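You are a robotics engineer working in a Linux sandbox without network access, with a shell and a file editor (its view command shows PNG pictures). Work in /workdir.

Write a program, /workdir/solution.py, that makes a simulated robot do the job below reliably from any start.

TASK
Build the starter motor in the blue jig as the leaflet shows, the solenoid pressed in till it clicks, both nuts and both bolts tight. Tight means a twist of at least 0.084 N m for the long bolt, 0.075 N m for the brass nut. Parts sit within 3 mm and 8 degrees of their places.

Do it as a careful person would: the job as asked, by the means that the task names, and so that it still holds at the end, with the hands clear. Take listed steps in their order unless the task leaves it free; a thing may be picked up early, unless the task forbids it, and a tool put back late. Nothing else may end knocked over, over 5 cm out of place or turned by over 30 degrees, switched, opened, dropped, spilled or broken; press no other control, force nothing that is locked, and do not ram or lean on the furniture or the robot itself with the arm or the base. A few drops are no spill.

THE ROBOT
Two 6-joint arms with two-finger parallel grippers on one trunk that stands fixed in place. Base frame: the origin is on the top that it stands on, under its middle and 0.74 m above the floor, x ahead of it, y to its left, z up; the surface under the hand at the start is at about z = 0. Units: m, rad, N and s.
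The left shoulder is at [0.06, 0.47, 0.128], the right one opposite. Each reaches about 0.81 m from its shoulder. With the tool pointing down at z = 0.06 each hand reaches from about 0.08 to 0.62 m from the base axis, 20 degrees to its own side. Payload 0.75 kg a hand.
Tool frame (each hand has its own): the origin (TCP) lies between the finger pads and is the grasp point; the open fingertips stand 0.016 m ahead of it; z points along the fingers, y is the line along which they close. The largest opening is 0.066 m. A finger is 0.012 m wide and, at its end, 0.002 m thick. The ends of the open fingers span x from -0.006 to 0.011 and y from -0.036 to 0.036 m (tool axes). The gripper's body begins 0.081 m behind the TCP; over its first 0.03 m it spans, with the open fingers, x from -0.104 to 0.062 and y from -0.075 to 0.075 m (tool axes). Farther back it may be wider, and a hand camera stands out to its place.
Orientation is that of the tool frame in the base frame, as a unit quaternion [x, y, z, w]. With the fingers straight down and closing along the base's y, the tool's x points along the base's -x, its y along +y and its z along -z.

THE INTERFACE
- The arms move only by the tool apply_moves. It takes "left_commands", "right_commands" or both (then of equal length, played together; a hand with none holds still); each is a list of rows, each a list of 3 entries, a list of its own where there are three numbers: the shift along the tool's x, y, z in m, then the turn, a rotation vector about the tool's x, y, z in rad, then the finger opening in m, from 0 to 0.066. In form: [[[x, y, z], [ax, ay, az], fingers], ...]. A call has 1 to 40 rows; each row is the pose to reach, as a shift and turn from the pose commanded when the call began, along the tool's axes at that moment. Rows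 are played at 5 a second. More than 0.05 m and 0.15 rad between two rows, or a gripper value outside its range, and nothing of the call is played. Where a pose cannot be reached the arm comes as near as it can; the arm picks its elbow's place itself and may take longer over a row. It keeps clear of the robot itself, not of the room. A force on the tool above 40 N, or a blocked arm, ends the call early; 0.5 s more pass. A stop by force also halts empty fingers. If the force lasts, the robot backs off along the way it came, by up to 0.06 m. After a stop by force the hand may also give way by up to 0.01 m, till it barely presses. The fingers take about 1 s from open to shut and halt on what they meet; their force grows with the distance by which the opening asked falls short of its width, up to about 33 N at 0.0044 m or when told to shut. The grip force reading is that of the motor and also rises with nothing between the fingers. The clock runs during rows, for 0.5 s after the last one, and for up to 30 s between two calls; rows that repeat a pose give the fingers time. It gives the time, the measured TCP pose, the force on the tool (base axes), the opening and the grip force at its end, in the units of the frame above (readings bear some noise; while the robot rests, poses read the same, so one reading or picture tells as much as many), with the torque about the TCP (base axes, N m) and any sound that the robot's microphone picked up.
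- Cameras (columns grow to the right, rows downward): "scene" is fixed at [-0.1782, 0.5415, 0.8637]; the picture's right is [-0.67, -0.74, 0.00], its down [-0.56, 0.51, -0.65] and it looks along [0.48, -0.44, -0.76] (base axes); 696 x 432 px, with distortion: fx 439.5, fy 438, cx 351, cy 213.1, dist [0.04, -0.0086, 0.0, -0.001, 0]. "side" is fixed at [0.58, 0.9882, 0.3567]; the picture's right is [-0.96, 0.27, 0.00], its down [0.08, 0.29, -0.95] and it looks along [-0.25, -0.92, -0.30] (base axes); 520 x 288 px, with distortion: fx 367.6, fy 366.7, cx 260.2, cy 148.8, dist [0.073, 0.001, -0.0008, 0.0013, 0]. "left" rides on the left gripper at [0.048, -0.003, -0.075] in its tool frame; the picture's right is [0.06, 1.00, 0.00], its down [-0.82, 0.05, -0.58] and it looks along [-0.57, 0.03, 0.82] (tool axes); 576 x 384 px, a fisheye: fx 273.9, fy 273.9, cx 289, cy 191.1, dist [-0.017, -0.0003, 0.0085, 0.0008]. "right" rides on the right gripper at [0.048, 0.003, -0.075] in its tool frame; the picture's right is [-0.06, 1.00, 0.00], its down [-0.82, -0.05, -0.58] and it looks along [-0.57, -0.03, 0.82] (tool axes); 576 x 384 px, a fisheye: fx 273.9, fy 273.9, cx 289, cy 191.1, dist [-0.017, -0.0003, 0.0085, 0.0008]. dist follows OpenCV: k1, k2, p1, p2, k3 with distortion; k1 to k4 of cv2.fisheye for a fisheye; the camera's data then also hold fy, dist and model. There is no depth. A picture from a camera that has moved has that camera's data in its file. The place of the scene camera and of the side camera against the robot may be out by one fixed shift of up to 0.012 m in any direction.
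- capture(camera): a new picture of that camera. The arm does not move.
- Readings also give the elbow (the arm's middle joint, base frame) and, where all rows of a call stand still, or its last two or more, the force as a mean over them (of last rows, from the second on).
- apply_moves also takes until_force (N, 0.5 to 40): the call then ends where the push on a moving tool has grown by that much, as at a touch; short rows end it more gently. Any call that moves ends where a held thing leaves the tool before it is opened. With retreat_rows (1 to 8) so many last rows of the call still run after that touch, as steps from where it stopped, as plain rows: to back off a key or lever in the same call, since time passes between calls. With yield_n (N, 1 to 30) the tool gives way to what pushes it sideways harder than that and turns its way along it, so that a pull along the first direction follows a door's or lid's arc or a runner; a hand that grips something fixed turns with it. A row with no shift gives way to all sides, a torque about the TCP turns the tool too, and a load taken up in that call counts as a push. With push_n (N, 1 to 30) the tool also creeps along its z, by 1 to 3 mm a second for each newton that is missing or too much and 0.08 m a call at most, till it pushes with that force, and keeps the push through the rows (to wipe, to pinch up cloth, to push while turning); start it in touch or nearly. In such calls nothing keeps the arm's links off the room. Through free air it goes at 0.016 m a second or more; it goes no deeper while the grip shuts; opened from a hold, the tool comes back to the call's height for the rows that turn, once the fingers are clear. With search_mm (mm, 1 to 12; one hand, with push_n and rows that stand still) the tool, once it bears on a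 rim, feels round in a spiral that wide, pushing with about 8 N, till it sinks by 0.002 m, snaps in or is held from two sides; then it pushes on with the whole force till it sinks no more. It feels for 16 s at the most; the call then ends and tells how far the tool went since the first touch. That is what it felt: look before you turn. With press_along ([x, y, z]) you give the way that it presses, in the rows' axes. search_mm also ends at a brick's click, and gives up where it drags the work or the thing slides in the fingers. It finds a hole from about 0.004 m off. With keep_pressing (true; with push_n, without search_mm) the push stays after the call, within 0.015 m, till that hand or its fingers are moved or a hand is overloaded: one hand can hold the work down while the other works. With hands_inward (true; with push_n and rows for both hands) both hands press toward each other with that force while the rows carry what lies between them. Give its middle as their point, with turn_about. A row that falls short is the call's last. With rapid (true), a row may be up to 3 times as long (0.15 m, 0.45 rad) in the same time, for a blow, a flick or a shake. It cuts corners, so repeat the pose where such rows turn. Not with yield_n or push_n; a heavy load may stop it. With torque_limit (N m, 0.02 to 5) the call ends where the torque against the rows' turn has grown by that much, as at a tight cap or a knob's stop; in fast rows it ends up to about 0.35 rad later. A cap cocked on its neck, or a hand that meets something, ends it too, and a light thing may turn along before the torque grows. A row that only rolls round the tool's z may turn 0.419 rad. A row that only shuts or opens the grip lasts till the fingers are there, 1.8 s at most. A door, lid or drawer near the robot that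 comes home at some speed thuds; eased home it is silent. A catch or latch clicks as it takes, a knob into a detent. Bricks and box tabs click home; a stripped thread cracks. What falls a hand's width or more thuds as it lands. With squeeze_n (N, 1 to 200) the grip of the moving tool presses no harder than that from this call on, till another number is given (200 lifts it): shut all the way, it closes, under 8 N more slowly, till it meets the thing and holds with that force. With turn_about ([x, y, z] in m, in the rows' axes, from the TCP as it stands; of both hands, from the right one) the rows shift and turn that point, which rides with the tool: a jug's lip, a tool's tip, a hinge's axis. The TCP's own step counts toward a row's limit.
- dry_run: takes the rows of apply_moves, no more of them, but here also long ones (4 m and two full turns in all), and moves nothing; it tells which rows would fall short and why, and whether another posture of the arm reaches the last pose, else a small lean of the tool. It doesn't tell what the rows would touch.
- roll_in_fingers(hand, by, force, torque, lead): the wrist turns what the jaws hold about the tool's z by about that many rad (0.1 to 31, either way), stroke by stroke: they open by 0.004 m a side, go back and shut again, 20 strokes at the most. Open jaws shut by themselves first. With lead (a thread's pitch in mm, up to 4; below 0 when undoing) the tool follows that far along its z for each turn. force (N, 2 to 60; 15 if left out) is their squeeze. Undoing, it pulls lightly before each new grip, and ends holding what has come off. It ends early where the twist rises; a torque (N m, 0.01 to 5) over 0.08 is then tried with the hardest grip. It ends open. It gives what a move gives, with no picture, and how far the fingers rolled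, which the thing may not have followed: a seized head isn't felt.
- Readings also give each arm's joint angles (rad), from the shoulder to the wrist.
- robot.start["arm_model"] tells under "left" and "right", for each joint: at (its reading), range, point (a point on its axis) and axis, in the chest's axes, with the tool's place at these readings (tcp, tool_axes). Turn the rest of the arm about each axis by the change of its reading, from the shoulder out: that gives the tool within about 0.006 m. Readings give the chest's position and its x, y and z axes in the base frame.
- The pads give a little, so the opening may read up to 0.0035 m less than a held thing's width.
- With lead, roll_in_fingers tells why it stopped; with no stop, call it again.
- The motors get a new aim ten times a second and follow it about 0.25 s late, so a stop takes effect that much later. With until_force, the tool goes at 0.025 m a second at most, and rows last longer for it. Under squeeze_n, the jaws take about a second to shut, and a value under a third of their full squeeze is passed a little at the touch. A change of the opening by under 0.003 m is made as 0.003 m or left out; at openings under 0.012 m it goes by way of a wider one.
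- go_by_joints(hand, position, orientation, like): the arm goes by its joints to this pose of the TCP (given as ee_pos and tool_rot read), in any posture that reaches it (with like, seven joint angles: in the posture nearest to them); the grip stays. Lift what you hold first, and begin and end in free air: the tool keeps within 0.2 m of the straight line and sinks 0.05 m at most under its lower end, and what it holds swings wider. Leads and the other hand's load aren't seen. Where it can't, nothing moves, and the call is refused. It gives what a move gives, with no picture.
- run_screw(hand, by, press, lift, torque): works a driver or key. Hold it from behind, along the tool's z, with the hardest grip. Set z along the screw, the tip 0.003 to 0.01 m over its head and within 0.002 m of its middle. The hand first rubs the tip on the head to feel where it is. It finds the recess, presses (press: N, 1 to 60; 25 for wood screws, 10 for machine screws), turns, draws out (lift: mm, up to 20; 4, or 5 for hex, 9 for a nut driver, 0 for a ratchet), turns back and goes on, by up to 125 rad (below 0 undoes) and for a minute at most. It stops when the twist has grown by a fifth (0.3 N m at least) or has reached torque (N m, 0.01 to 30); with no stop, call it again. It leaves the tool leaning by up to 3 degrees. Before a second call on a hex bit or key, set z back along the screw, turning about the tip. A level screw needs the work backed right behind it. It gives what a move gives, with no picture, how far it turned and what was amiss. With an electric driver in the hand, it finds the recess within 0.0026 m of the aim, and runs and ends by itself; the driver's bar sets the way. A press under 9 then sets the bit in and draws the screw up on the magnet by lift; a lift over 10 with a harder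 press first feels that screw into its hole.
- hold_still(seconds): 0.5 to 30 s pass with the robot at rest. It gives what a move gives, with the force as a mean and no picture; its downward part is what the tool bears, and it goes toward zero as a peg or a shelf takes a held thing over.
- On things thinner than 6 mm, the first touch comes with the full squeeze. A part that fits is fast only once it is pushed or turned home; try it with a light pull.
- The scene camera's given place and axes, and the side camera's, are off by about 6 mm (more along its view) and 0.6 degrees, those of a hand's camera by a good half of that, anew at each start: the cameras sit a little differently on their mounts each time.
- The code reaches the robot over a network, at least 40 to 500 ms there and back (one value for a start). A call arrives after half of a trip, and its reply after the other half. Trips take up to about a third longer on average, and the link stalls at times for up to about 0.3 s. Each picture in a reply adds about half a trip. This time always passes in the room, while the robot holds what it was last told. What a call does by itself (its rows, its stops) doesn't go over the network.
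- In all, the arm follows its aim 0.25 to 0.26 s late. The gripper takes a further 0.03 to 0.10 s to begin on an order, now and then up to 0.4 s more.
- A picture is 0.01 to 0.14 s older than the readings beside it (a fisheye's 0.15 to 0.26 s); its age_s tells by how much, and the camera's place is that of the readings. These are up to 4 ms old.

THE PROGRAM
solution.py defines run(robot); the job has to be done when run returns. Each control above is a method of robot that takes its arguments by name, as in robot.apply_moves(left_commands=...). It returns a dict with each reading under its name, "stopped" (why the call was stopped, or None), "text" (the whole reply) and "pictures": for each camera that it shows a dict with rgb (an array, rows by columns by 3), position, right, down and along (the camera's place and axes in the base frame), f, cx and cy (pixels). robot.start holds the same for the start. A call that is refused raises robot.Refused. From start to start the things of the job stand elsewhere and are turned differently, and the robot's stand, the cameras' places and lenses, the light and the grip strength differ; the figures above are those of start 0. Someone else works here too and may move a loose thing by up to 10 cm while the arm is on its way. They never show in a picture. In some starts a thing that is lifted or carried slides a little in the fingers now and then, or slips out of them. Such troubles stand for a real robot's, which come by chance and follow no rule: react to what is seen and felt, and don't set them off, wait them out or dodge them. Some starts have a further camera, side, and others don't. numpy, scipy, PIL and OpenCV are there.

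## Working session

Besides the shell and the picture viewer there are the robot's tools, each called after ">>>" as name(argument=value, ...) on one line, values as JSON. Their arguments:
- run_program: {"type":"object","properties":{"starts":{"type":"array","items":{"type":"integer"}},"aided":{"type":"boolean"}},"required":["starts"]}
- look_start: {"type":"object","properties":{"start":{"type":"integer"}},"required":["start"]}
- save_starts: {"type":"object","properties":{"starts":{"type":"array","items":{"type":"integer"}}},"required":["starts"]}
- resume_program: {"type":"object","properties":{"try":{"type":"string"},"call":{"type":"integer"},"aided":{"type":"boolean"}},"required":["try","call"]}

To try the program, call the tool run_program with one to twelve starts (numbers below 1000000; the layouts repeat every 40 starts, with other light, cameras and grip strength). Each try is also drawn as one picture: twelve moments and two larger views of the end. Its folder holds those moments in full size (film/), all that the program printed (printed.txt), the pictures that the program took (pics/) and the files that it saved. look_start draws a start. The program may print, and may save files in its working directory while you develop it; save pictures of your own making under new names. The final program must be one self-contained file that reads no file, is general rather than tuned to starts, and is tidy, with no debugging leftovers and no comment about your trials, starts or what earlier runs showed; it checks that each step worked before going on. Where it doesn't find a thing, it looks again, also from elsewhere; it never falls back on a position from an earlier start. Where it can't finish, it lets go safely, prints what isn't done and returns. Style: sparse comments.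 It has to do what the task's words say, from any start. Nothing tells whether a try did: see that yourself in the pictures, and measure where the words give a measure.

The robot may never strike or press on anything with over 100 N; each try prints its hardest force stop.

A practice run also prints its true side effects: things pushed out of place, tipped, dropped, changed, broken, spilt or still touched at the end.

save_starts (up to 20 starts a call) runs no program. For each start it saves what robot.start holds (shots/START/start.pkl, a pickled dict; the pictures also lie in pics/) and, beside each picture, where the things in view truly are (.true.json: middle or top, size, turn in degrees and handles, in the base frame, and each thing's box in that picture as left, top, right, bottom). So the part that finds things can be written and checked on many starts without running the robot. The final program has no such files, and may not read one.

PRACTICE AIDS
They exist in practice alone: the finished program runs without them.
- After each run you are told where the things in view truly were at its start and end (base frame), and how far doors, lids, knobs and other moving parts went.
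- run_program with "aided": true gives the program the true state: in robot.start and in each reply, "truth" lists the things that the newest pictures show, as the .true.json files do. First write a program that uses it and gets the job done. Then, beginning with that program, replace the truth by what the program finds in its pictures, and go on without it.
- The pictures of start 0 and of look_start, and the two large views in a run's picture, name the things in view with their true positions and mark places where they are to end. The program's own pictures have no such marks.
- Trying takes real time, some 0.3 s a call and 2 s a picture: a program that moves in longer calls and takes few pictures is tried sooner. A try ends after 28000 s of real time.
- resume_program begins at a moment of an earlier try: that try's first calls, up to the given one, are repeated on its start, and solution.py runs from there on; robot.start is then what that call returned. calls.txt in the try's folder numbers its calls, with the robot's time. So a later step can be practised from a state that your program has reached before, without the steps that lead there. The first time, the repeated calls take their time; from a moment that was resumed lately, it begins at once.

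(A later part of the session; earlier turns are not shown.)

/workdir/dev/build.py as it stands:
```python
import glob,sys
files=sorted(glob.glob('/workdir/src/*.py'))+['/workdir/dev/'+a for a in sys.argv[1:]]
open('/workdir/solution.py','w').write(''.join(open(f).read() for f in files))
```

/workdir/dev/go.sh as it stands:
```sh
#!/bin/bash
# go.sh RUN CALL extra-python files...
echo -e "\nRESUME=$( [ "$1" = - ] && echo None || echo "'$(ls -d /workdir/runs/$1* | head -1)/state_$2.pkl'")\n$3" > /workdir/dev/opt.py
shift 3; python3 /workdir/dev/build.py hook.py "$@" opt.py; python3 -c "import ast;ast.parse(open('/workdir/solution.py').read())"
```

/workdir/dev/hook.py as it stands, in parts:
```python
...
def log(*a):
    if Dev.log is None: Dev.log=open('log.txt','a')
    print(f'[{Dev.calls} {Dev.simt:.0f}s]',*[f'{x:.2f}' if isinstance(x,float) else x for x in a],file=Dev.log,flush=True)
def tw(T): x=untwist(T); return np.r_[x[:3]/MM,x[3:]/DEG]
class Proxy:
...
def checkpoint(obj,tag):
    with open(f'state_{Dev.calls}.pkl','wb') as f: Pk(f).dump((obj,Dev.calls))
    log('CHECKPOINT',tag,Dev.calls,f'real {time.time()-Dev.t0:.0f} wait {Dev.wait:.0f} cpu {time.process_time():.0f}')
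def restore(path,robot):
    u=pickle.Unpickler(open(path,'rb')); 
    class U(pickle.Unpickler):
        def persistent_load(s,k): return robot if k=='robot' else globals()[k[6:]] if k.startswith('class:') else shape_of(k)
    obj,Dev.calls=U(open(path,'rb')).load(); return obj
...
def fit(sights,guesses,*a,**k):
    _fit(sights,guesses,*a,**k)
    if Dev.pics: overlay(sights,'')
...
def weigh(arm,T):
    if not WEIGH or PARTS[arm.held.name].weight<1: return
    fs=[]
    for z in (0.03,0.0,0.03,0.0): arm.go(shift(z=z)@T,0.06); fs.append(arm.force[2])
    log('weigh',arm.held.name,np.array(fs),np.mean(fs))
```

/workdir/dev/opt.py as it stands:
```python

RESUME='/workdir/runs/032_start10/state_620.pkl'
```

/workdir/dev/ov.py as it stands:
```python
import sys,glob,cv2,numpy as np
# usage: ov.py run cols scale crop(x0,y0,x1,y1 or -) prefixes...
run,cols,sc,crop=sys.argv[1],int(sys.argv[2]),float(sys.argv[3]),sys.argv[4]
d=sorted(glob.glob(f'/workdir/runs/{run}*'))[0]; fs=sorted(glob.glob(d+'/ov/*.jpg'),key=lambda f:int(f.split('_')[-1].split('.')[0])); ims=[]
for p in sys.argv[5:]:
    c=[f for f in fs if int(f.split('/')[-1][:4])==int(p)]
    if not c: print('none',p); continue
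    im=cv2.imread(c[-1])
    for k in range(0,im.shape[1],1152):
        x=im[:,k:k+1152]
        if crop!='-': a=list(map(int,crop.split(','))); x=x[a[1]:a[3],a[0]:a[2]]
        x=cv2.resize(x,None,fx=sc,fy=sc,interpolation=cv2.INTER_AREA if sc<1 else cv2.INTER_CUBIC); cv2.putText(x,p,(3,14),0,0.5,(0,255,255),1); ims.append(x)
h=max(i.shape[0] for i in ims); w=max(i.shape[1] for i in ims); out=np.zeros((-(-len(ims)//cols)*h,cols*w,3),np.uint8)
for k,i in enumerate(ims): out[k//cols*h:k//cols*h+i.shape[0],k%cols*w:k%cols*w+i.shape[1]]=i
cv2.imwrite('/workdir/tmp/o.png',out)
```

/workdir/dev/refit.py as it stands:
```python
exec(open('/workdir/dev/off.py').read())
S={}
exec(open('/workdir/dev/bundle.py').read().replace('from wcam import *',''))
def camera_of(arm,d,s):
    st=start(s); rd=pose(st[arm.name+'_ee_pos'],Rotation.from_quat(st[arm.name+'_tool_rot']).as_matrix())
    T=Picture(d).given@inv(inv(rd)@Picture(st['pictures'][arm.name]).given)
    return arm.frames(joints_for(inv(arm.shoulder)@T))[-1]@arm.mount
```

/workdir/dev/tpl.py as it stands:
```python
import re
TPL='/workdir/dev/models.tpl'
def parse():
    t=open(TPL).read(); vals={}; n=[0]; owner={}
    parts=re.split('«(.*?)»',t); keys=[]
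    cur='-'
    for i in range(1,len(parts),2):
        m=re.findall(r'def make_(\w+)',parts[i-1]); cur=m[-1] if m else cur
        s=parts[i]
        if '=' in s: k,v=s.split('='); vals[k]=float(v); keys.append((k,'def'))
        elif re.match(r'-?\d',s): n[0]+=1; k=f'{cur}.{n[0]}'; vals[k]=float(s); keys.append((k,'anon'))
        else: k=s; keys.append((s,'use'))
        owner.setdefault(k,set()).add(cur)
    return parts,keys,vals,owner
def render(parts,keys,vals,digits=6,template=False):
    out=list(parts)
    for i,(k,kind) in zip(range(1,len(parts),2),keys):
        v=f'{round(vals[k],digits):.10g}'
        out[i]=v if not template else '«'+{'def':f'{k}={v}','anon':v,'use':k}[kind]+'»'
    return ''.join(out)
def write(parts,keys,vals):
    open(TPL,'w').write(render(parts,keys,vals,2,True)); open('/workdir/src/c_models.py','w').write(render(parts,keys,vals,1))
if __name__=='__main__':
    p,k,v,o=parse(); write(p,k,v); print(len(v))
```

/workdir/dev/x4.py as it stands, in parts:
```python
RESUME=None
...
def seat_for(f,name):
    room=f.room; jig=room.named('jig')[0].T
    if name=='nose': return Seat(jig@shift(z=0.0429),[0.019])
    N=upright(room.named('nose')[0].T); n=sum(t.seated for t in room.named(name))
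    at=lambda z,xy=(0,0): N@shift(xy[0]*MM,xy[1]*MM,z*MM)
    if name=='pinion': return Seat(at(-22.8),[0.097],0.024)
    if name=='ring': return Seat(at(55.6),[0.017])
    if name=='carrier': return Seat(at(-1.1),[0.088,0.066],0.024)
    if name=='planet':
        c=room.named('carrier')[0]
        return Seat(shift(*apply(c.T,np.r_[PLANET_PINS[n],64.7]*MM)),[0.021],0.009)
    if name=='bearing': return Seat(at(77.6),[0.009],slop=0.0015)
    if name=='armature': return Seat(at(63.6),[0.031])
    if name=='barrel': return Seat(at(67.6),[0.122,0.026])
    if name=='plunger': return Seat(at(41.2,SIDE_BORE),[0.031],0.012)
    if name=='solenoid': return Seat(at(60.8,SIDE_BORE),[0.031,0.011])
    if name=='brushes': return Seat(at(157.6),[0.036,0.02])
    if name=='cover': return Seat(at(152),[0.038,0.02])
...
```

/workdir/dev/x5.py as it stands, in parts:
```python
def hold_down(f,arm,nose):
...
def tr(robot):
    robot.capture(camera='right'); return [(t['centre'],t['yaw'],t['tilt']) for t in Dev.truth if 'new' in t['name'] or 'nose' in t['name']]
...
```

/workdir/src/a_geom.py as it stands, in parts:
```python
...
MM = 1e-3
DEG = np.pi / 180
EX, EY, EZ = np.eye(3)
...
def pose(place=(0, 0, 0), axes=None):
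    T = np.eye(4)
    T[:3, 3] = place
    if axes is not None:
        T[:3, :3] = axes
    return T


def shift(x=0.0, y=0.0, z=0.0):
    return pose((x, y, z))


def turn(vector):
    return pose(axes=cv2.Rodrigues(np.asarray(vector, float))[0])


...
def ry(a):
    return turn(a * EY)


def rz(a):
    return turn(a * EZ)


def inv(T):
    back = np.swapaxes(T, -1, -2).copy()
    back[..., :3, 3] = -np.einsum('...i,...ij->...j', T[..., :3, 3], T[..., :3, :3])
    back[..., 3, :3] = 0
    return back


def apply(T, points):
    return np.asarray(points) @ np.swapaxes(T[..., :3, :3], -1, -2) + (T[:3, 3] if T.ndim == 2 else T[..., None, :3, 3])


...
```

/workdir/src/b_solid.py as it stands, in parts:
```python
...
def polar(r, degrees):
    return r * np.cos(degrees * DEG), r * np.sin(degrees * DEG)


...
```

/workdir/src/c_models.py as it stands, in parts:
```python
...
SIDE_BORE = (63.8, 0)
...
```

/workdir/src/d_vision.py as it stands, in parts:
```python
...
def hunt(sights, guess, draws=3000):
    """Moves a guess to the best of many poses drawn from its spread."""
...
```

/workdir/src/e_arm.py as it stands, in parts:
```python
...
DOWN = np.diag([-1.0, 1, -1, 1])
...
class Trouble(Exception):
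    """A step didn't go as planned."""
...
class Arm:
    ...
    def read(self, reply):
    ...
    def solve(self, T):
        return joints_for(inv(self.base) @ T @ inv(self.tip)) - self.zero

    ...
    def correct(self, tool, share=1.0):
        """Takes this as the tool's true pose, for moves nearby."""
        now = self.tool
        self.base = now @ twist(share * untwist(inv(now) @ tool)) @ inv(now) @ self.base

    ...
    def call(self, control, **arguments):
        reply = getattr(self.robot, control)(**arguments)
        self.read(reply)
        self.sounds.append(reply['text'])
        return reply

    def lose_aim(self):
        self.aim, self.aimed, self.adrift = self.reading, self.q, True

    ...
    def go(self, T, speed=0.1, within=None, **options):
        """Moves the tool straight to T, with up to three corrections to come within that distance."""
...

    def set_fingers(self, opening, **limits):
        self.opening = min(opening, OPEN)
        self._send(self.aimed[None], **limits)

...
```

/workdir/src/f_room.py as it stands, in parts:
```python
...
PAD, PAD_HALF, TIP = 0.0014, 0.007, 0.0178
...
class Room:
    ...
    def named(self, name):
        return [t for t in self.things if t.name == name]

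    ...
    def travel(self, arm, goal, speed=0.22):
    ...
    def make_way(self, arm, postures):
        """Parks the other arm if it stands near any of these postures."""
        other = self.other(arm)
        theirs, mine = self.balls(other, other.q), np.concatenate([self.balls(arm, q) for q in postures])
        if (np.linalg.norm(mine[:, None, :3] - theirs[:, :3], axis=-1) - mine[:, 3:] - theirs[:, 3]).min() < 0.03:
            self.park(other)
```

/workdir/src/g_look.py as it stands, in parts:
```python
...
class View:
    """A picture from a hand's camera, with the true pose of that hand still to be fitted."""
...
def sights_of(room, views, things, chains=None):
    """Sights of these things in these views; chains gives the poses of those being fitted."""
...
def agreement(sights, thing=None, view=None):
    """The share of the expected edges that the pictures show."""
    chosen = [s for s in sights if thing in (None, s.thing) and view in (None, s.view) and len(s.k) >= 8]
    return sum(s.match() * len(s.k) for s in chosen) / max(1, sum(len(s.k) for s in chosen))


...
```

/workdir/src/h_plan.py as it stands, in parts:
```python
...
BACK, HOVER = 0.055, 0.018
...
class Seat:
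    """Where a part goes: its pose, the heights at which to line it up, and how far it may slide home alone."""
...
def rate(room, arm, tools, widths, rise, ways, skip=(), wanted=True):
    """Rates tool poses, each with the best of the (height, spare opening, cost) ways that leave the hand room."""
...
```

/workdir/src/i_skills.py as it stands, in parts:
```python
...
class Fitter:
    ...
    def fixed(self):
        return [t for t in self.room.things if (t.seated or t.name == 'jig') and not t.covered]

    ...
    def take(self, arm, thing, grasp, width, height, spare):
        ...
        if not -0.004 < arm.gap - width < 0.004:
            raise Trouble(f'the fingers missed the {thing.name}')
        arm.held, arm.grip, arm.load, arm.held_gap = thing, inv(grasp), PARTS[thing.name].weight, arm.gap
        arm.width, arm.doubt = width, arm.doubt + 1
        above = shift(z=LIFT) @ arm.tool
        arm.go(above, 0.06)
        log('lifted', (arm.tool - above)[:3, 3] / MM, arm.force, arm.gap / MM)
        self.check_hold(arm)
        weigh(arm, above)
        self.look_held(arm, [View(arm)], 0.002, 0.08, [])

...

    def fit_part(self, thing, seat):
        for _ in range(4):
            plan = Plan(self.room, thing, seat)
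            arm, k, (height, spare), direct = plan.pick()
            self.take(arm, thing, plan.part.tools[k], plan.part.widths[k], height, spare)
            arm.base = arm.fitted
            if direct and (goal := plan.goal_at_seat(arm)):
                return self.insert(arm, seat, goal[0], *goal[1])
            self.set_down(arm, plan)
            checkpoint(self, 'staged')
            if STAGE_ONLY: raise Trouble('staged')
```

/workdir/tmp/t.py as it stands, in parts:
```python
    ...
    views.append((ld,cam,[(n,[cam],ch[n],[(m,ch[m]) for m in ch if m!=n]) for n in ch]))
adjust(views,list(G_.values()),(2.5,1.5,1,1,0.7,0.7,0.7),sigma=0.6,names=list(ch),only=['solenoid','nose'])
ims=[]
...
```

View /workdir/tmp/o.png

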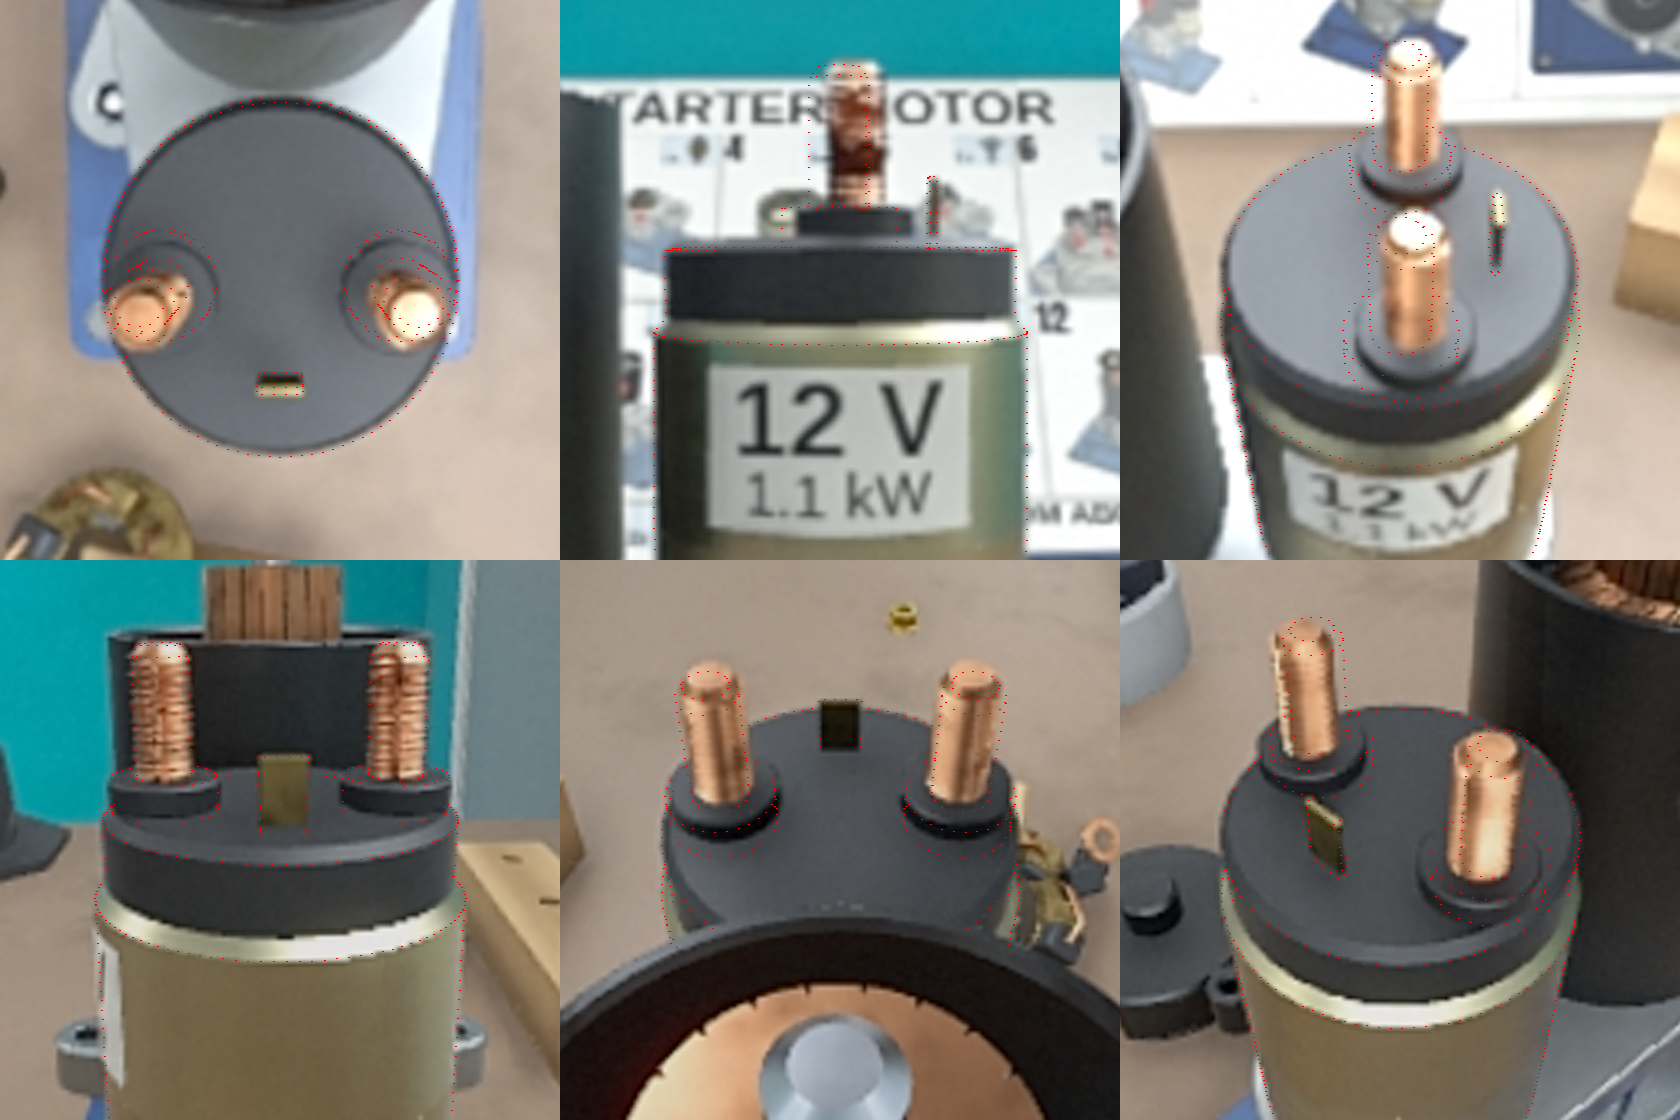

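```bash
cd /workdir; python3 - <<'E'
import re
t=open('dev/models.tpl').read()
t=re.sub(r'STUDS = \[\(0, («stud=[\d.]+»)\), \(0, -«stud»\)\]',r'STUDS = [(«sx=2», \1), («sx», -«stud»)]',t)
t=t.replace('EYE = («sb», «stud»)','EYE = («sb» + «sx», «stud»)')
t=re.sub(r'\(«o7», «[\d.]+»\), \(«[\d.]+», «o2=[\d.]+»\)','(«o7», «74.0»), («23.0», «o2=75.9»)',t)
open('dev/models.tpl','w').write(t)
E
python3 dev/tpl.py; sed -i "s/only=\['solenoid','nose'\]/only=['solenoid','nose','sx','stud','sb']/" tmp/t.py; python3 tmp/t.py; grep -A9 "def make_solenoid" src/c_models.py; head -9 src/c_models.py
```

```text
214
2.5 2s sole 0.37 nose 0.64 barr 0.60 arma 0.34 jig 0.70
1.5 2s sole 0.64 nose 0.66 barr 0.66 arma 0.61 jig 0.68
1 2s sole 0.69 nose 0.70 barr 0.67 arma 0.62 jig 0.71
1 2s sole 0.68 nose 0.72 barr 0.65 arma 0.61 jig 0.72
0.7 2s sole 0.67 nose 0.73 barr 0.71 arma 0.61 jig 0.72
0.7 2s sole 0.66 nose 0.73 barr 0.71 arma 0.61 jig 0.72
0.7 2s sole 0.67 nose 0.73 barr 0.71 arma 0.61 jig 0.72

{'solenoid': array([64.1,  0.3, 62. , -0. ,  0. ,  0.6]), 'nose': array([0., 0., 0., 0., 0., 0.]), 'barrel': array([-0.7, -0.1, 67.3, -0. ,  0.3, -0.2]), 'armature': array([ 0.4,  0.6, 63.5,  0.1,  0.2, -0.2])}
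def make_solenoid():
    return Shape([
        tube(STEEL, 14.4, 0, 6.4, 11.5),
        Turned(GOLD, [(0, 6.4), (26.4 - 1, 6.4), (26.4, 6.4 + 1), (26.4, 62.6), (24.8, 64.8), (0, 64.8)]),
        Turned(DARK, [(0, 64.8), (24.8, 64.8), (24.8, 74.1), (23.4, 75.8), (0, 75.8)]),
        *[tube(DARK, 7.7, 75.8, 79.4, at=at) for at in STUDS],
        *[Turned(COPPER, [(0, 79.4), (3.9, 79.4), (3.9, 96.1), (2.7, 97.7), (0, 97.7)], at) for at in STUDS],
        block(BRASS, 12.8, 12.8 + 1, -3, 3, 75.8, 84.7), tube(CUT, 2.3, 6.4, 11, at=(21.1, 0))], 1.5, 0.7,
        paint=prism(WHITE, [polar(r, a) for r in (24, 40) for a in (-135, -45)], 41, 61.5))


PINS = [polar(51.8, 180), polar(51.8, -54.4)]
EARS = [(0, 42), (0, -42)]
SIDE_BORE = (63.9, 0)
STUDS = [(2.1, 15.9), (2.1, -15.9)]
PLANET_PINS = [polar(15.2, a) for a in (90, 210, 330)]
EYE = (63.9 + 2.1, 15.9)
```

View /workdir/tmp/o.png

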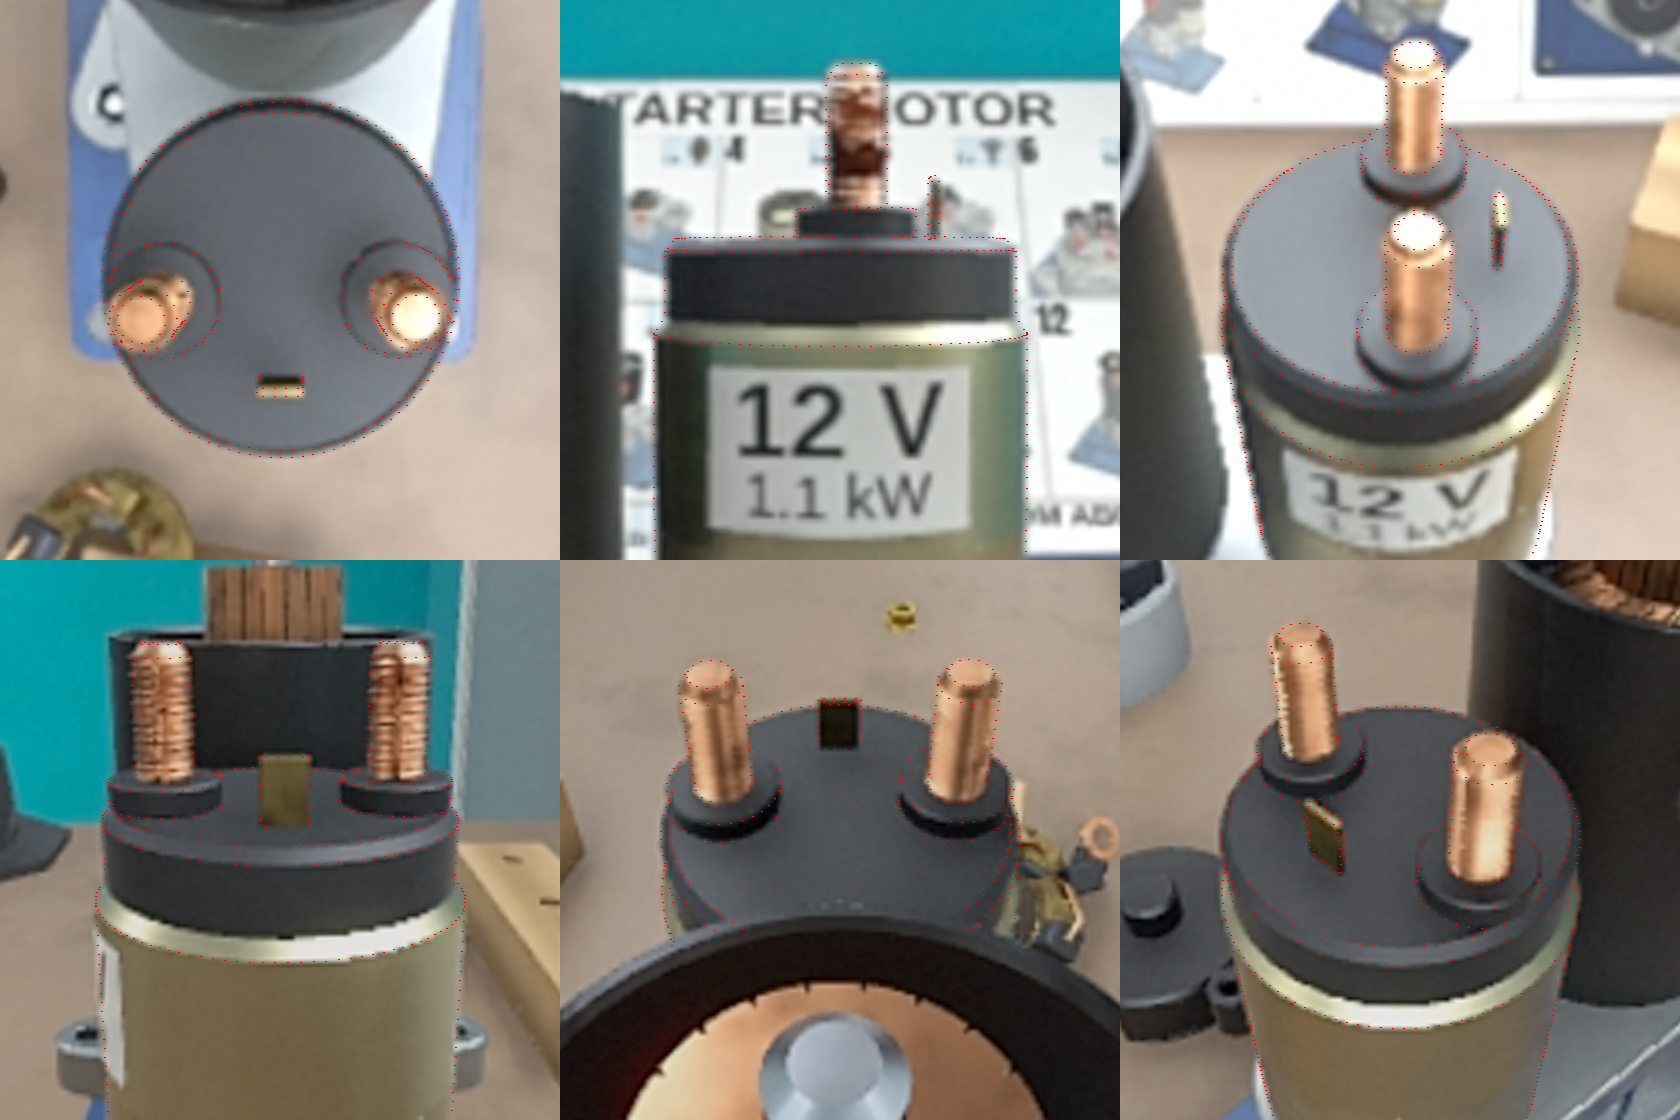

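```bash
cd /workdir; cat > dev/x6.py <<'E'

def run(robot):
    robot=Proxy(robot)
    try:
        f=restore(RESUME,robot); room=f.room; arm=room.arms[1]; seat=seat_for(f,'solenoid'); goal=seat.T; th=room.named('solenoid')[0]
        th.T=shift(z=0.0012)@goal; th.seated=True
        hold_down(f,room.arms[0],room.named('nose')[0]); arm.base=arm.fitted
        opts=[(x,a,t,r) for x in (-3,-6) for a in range(0,360,30) for t in (0,10,20,30) for r in range(0,360,30)]
        def tool(x,a,t,r):
            R=rz(a*DEG)@ry(t*DEG)@rz(r*DEG)@DOWN; pts=apply(R,[(PAD-PAD_HALF,0,TIP),(PAD+PAD_HALF,0,TIP)]); w=np.exp(-pts[:,2]/0.0005-40); low=w@pts/w.sum()
            return th.T@shift(x*MM,0,0.0758)@pose(-low)@R
        tools=np.array([tool(*o) for o in opts])
        score=rate(room,arm,tools,np.zeros(len(tools)),0.02,[(0.004,0,0)])[0]-np.array([o[2]/50-o[0]/20 for o in opts]); k=np.argsort(-score)[:6]; log([(opts[i],round(score[i],2)) for i in k])
        T=tools[k[0]]
        room.travel(arm,arm.solve(T@shift(z=-BACK)))
        v=View(arm); ss=sights_of(room,[v],f.fixed()); hunt(ss,v.tool); fit(ss,[v.tool]); log('tool',tw(inv(arm.tool)@v.tool.T),agreement(ss)); arm.correct(v.tool.T)
        arm.set_fingers(0)
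        arm.go(shift(z=0.003)@T,0.05,0.0012); log(tw(inv(T)@arm.tool),arm.force); checkpoint(f,'over')
        for F in (4,8,12,16,20,25,30):
            r=arm.call('apply_moves',right_commands=[[[0,0,0],[0,0,0],0.0]]*12,push_n=F,press_along=(-EZ@arm.aim[:3,:3]).tolist(),keep_pressing=True)
            log(F,(arm.tool-T)[:3,3]/MM,arm.force,r['left_wrist_force'],tr(robot))
            if 'heard' in r['text']: break
        checkpoint(f,'x')
    except Exception: traceback.print_exc(file=sys.stdout)
E
dev/go.sh 033 660 "" x4.py x5.py x6.py
```

```text
(no output)
```

>>> resume_program(try="033_start10", call=660, aided=true)

```text
start 10: the program ran to its end; ended at 896 s after 24 calls; force stops 0; side effects: st housing is still touched; st solenoid is still touched; picture: runs/034_start10/film.png
truly, at the start (base frame, m): nose casting middle [0.315, 0.212, 0.035], turned -102.0 degrees; pinion clutch middle [0.567, 0.224, 0.038], turned -176.0 degrees; ring gear middle [0.583, 0.362, 0.013], turned -61.0 degrees; planet carrier middle [0.252, 0.357, 0.038], turned 127.0 degrees; planet gear middle [0.239, 0.086, 0.006], turned -24.0 degrees; planet gear middle [0.184, 0.111, 0.006], turned 162.0 degrees; planet gear middle [0.206, 0.251, 0.006], turned 96.0 degrees; bearing plate middle [0.442, 0.015, 0.005], turned 166.0 degrees; armature middle [0.472, 0.42, 0.06], turned -100.0 degrees; magnet barrel middle [0.583, -0.402, 0.045], turned 69.0 degrees; solenoid plunger middle [0.224, -0.331, 0.022], turned -32.0 degrees; brush plate middle [0.252, -0.21, 0.016], turned -154.0 degrees; brush cover middle [0.19, -0.082, 0.02], turned -88.0 degrees; new solenoid middle [0.398, -0.414, 0.026], turned 106.0 degrees; long bolt middle [0.478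, -0.195, 0.071], turned -111.0 degrees; long bolt middle [0.463, -0.236, 0.071], turned -111.0 degrees
truly, at the end (base frame, m): nose casting middle [0.323, -0.045, 0.079], turned -90.0 degrees; ring gear middle [0.325, -0.03, 0.111], turned 90.0 degrees; armature middle [0.325, -0.03, 0.167], turned -73.0 degrees; magnet barrel middle [0.325, -0.029, 0.155], turned 128.0 degrees; brush plate middle [0.252, -0.21, 0.016], turned -154.0 degrees; brush cover middle [0.19, -0.082, 0.02], turned -88.0 degrees; new solenoid middle [0.325, -0.094, 0.153], turned -90.0 degrees; long bolt middle [0.478, -0.195, 0.071], turned -111.0 degrees; long bolt middle [0.463, -0.236, 0.071], turned -111.0 degrees; brass nut middle [0.294, -0.411, 0.005], turned 99.0 degrees; brass nut middle [0.324, 0.073, 0.005], turned 23.0 degrees; square block middle [0.296, -0.234, 0.012], turned -101.0 degrees; bolt block middle [0.471, -0.216, 0.021], turned -111.0 degrees; shaft block middle [0.48, 0.24, 0.021], turned -90.0 degrees; starter leaflet middle [0.644, -0.034, 0.133], turned -89.0 degrees
```

```bash
cd /workdir; cat runs/034_start10/log.txt | cut -c1-260; cat runs/034_start10/printed.txt
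```

```text
[662 859s] tool [ 0.9 -0.8 -1.8 -0.8 -0.1  0.2] 0.56
[666 865s] [-0.6 -2.2 -2.5  0.1 -0.1 -0.1] [ 4.  -5.5  2.6]
[667 867s] held down [ 0.9 -2.8  3.2] [ 0.8  0.8 11.7]
[667 867s] [((-3, 330, 0, 30), np.float64(-0.27)), ((-3, 60, 0, 300), np.float64(-0.27)), ((-3, 90, 0, 270), np.float64(-0.27)), ((-3, 300, 0, 60), np.float64(-0.27)), ((-3, 120, 0, 240), np.float64(-0.27)), ((-3, 210, 0, 150), np.float64(-0.27))]
[669 873s] tool [-1.2  1.4  1.5  0.1  0.4  0.2] 0.62
[674 880s] [ 0.1  0.  -4.  -0.   0.3  0.1] [-5.4 -6.1 -2.8]
[674 880s] CHECKPOINT over 674 real 135 wait 79 cpu 4
[676 883s] 4 [ 1.5  1.5 -2.8] [2.  3.7 9.1] [-2.3, 2.6, 12.6] [([0.323, -0.045, 0.079], -90.0, 0), ([0.325, -0.094, 0.154], -90.0, 0)]
[678 886s] 8 [ 1.7  1.7 -2.9] [ 1.4  3.2 11.7] [-2.4, 2.5, 12.3] [([0.323, -0.045, 0.079], -90.0, 0), ([0.325, -0.094, 0.154], -90.0, 0)]
[680 889s] 12 [ 2.5  2.4 -3.2] [ 1.7  3.9 17. ] [-2.2, 2.7, 13.3] [([0.323, -0.045, 0.079], -90.0, 0), ([0.326, -0.093, 0.153], -90.0, 1)]
[682 892s] 16 [ 2.5  2.2 -3.3] [ 2.1  0.4 18.5] [-1.8, 2.4, 13.7] [([0.323, -0.045, 0.079], -90.0, 0), ([0.326, -0.093, 0.153], -90.0, 1)]
[683 896s]   reply apply_moves None heard: snap
[684 896s] 20 [ 1.7  1.3 -3.9] [-1.3 -1.6 23.3] [-1.6, 3.3, 13.3] [([0.323, -0.045, 0.079], -90.0, 0), ([0.325, -0.094, 0.153], -90.0, 0)]
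[684 896s] CHECKPOINT x 684 real 203 wait 146 cpu 4
```

```bash
cd /workdir; python3 - <<'E'
t=open('src/e_arm.py').read()
t=t.replace('''    def set_fingers(self, opening, **limits):''','''    def press(self, force, rows=12):
        """Bears straight down with this force until the hand is next moved; tells whether something clicked."""
        still = {f'{self.name}_commands': [[[0, 0, 0], [0, 0, 0], self.opening]] * rows}
        reply = self.call('apply_moves', **still, push_n=force, press_along=(-self.aim[2, :3]).tolist(), keep_pressing=True)
        return 'snap' in reply['text'] or 'click' in reply['text']

    def back_off(self, T):
        """Leaves for T after a call that has shifted the commanded pose by itself."""
        self.go(T, 0.06, free=False)
        self.lose_aim()

    def set_fingers(self, opening, **limits):''')
open('src/e_arm.py','w').write(t)
t=open('src/i_skills.py').read()
t=t.replace('''    def fit_part(self''','''    def sight_in(self, arm):
        """Corrects the hand's pose by what its camera shows of the work."""
        view = View(arm)
        sights = sights_of(self.room, [view], self.fixed())
        hunt(sights, view.tool)
        fit(sights, [view.tool], (2.5, 2, 1.5, 1, 0.7))
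        log('sight', tw(inv(arm.tool) @ view.tool.T), agreement(sights))
        arm.correct(view.tool.T)

    def poise(self, arm, spot, turns, costs):
        """Brings the shut fingertips to just above the spot, in the best of these orientations."""
        ends = apply(turns, [(PAD - PAD_HALF, 0, TIP), (PAD + PAD_HALF, 0, TIP)])
        share = 0.5 + 0.5 * np.tanh((ends[:, 0, 2:] - ends[:, 1, 2:]) / 0.001)
        tools = turns.copy()
        tools[:, :3, 3] = spot - ends[:, 0] - share * (ends[:, 1] - ends[:, 0])
        arm.base = arm.fitted
        score = rate(self.room, arm, tools, np.zeros(len(tools)), 0.02, [(0.004, 0, 0)])[0] - costs
        if not np.isfinite(score.max()):
            raise Trouble(f"the {arm.name} hand can't get to where it has to press")
        tool = tools[score.argmax()]
        self.room.make_way(arm, arm.solve(np.array([tool, tool @ shift(z=-BACK)])))
        arm.set_fingers(0.03)
        self.room.travel(arm, arm.solve(tool @ shift(z=-BACK)))
        self.sight_in(arm)
        arm.set_fingers(0)
        arm.go(shift(z=0.003) @ tool, 0.05, 0.0012)
        log('poise', score.max(), tw(inv(tool) @ arm.tool))

    def click_in(self, solenoid, nose):
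        """One hand holds the nose down by its flange, so that it can't tip while the other presses."""
        left, right = self.room.arms
        slants = [(a, t, r) for a in range(-30, 31, 15) for t in (35, 45, 55) for r in (90, 270)]
        turns = np.array([pose(axes=nose.T[:3, :3]) @ rz(a * DEG) @ ry(-t * DEG) @ rz(r * DEG) @ DOWN for a, t, r in slants])
        self.poise(left, apply(nose.T, (-0.0425, 0, 0.0192)), turns, 0)
        left.press(12, 10)
        slants = [(a, t, r) for t in (0, 10, 20, 30) for a in range(0, 360 if t else 1, 30) for r in range(0, 360, 90)]
        turns = np.array([pose(axes=nose.T[:3, :3]) @ turn(t * DEG * np.r_[polar(1, a), 0]) @ rz(r * DEG) @ DOWN for a, t, r in slants])
        self.poise(right, apply(solenoid.T, (-0.003, 0, 0.0758)), turns, np.array(slants)[:, 1] / 50)
        clicked = any(right.press(force) for force in (10, 18, 24, 30))
        for arm in (right, left):
            arm.back_off(shift(z=0.015) @ arm.tool @ shift(z=-0.04))
        return clicked

    def fit_part(self''')
t=t.replace("        weigh(arm, above)\n","")
open('src/i_skills.py','w').write(t)
t=open('dev/x4.py').read()
t=t.replace("Seat(at(60.8,SIDE_BORE)","Seat(at(62.0,SIDE_BORE)")
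open('dev/x4.py','w').write(t)
E
dev/go.sh 034 684 "STOP=13
PRE='''
for arm in f.room.arms[::-1]: arm.back_off(shift(z=0.015) @ arm.tool @ shift(z=-0.04)); log(arm.force)
th=f.room.named('solenoid')[0]; f.inspect(f.room.arms[1],th,shift(z=-0.0012)@th.T)
for arm in f.room.arms: arm.find_aim(); f.room.park(arm)
'''" x4.py
```

```text
(no output)
```

>>> resume_program(try="034_start10", call=684, aided=true)

```text
start 10: the program ran to its end; ended at 966 s after 57 calls; force stops 0; side effects: none; picture: runs/035_start10/film.png
truly, at the start (base frame, m): nose casting middle [0.315, 0.212, 0.035], turned -102.0 degrees; pinion clutch middle [0.567, 0.224, 0.038], turned -176.0 degrees; ring gear middle [0.583, 0.362, 0.013], turned -61.0 degrees; planet carrier middle [0.252, 0.357, 0.038], turned 127.0 degrees; planet gear middle [0.239, 0.086, 0.006], turned -24.0 degrees; planet gear middle [0.184, 0.111, 0.006], turned 162.0 degrees; planet gear middle [0.206, 0.251, 0.006], turned 96.0 degrees; bearing plate middle [0.442, 0.015, 0.005], turned 166.0 degrees; armature middle [0.472, 0.42, 0.06], turned -100.0 degrees; magnet barrel middle [0.583, -0.402, 0.045], turned 69.0 degrees; solenoid plunger middle [0.224, -0.331, 0.022], turned -32.0 degrees; brush plate middle [0.252, -0.21, 0.016], turned -154.0 degrees; brush cover middle [0.19, -0.082, 0.02], turned -88.0 degrees; new solenoid middle [0.398, -0.414, 0.026], turned 106.0 degrees; long bolt middle [0.478, -0.195, 0.071], turned -111.0 degrees; long bolt middle [0.463, -0.236, 0.071], turned -111.0 degrees
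truly, at the end (base frame, m): nose casting middle [0.323, -0.045, 0.079], turned -90.0 degrees; armature middle [0.325, -0.03, 0.167], turned -73.0 degrees; magnet barrel middle [0.325, -0.029, 0.155], turned 128.0 degrees; brush plate middle [0.325, -0.051, 0.198], turned -90.0 degrees; brush cover middle [0.19, -0.082, 0.02], turned -88.0 degrees; new solenoid middle [0.325, -0.094, 0.153], turned -90.0 degrees; long bolt middle [0.478, -0.195, 0.071], turned -111.0 degrees; long bolt middle [0.463, -0.236, 0.071], turned -111.0 degrees; brass nut middle [0.294, -0.411, 0.005], turned 99.0 degrees; brass nut middle [0.324, 0.073, 0.005], turned 23.0 degrees; square block middle [0.296, -0.234, 0.012], turned -101.0 degrees; shaft block middle [0.48, 0.24, 0.021], turned -90.0 degrees; bolt block middle [0.471, -0.216, 0.021], turned -111.0 degrees; starter leaflet middle [0.644, -0.034, 0.133], turned -89.0 degrees
```

```bash
cd /workdir; cat runs/035_start10/log.txt | cut -c1-200; cat runs/035_start10/printed.txt
```

```text
[685 899s] [-5.1 -6.5 -3.3]
[686 901s] [ 4.1 -4.6 -2.6]
[688 901s] inspect solenoid [ 5.1  1.1 -0.7  0.2 -3.   0.8] 0.63 0.43
[692 910s] CHECKPOINT brushes 692 real 130 wait 18 cpu 2
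[692 910s] plan right [np.int64(9), np.int64(3)] True -1.78 -0.40 [ 0. 20.]
[695 917s] locate brushes [ 0.6 -0.5 -0.6] [ 1.2  1.1 -0.5] tool [-0.9 -0.  -0.6  0.1 -0.  -0.2] 0.59
[698 919s] locate brushes [-0.1 -0.3  0.1] [-0.  -0.   0.2] tool [ 0.3 -0.1  0.5 -0.   0.1 -0. ] 0.55
[700 922s] at grasp [ 0.3  0.3  0.4  0.  -0.1 -0.1] [ 0.  -4.9  2. ]
[703 925s] gap 55.40 55.60 31.80 [ 0.3  0.4  0.   0.   0.  -0.2]
[704 926s] lifted [ 0.3  0.  -0.9] [-1.1 -0.1 -5.4] 55.40
[705 926s] held brushes [-0.1  0.3  0.2 -0.3  0.1 -0.1] 0.53/0.00 tool [0. 0. 0. 0. 0. 0.]
[705 926s] insert -0.63 [0. 6.]
[707 933s] route False 38 tilt 38.24 [ 1.4  0.4  1.9 -0.8  1.5  2.1] [ 1.1  0.3  1.  -0.1  1.4  0.3] 1.05
[714 943s] held brushes [ 0.3 -0.3  0.7  0.4  0.6  0.2] 0.48/0.57 0.47/0.64 tool [-0.  -3.8  0.5 -0.8  0.1  0.1]
[714 943s]   gate [2.  2.4 1.8] [-0.3  1.1  0.4]
[720 948s] held brushes [-0.1 -0.  -0.1 -0.3 -0.2  0. ] 0.48/0.56 0.48/0.64 tool [-0.2 -0.1 -0.3  0.1 -0.1 -0. ]
[720 948s]   gate [-0.3 -1.2  0.8] [-0.3 -0.1  0.2]
[725 953s]   lower 7.65 [-0.4  0.3 -0.1] [5.3 9.8 2. ] 55.20
[726 954s]   lower 0.00 [ 0.1  0.4 -0.7] [ 5.3 10.6  2.8] 55.20
[728 954s] held brushes [-0.3  0.3 -2.1  1.1  1.7 -0.1] 0.49/0.57 0.49/0.64 tool [-0.4  0.2 -0.4 -0.1  0.3  0.4]
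[728 954s]   gate [-1.   0.2 -2.3] [ 0.6  1.6 -0.5]
[733 959s]   lower 10.16 [ 0.6 -1.  -1.5] [4.2 9.5 1.8] 55.20
[734 960s]   lower 0.00 [ 0.7 -0.4  2.3] [4.1 7.7 5.6] 55.20
[736 960s] held brushes [-0.1  0.2 -0.4  0.3  0.  -0.2] 0.50/0.54 0.50/0.66 tool [ 0.2 -0.  -0.5 -0.2 -0.2 -0.3]
[736 960s] down [ 0.5  0.7  2.4  0.9  1.  -0. ]
[741 965s] inspect brushes [ 0.7  0.3  1.2 -1.2  1.3 -0.3] 0.58 0.46
[741 965s] TRUTH [([0.325, -0.051, 0.198], -90.0, 0)]
[741 965s] CHECKPOINT end 741 real 178 wait 62 cpu 7
```

```bash
cd /workdir; python3 dev/ov.py 035 2 0.7 - 728 741
```

```text
(no output)
```

View /workdir/tmp/o.png

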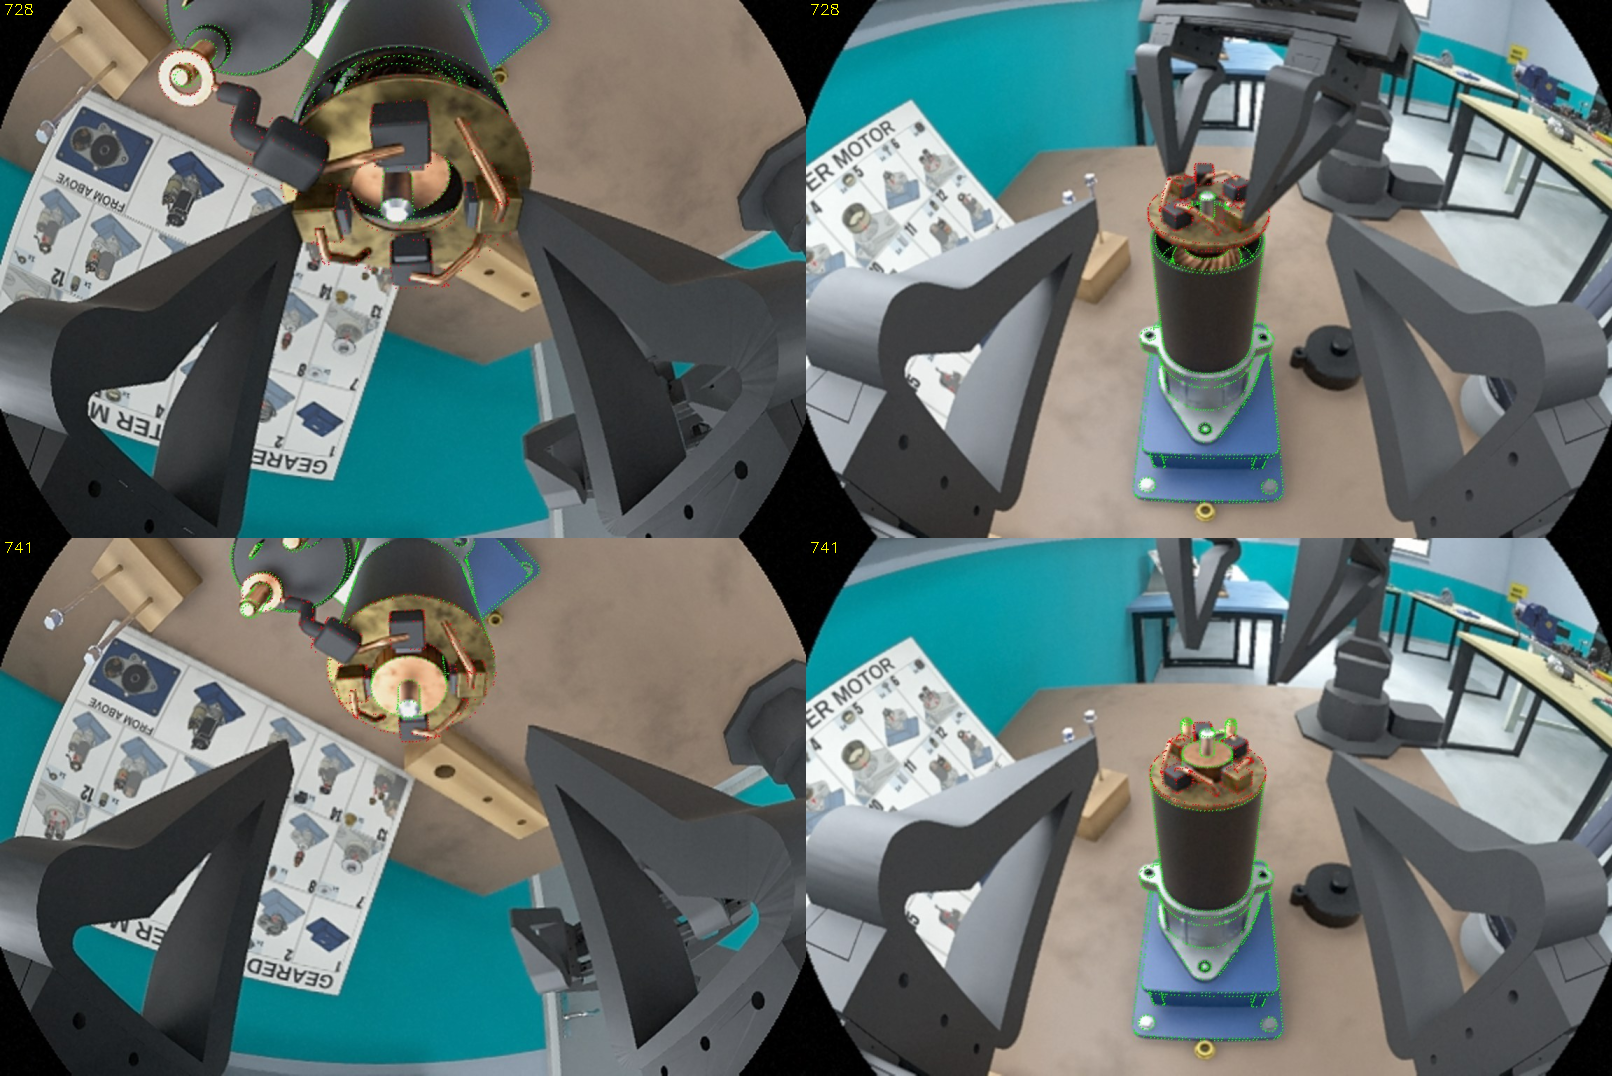

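```bash
cd /workdir; python3 dev/ov.py 035 2 0.8 - 688
```

```text
(no output)
```

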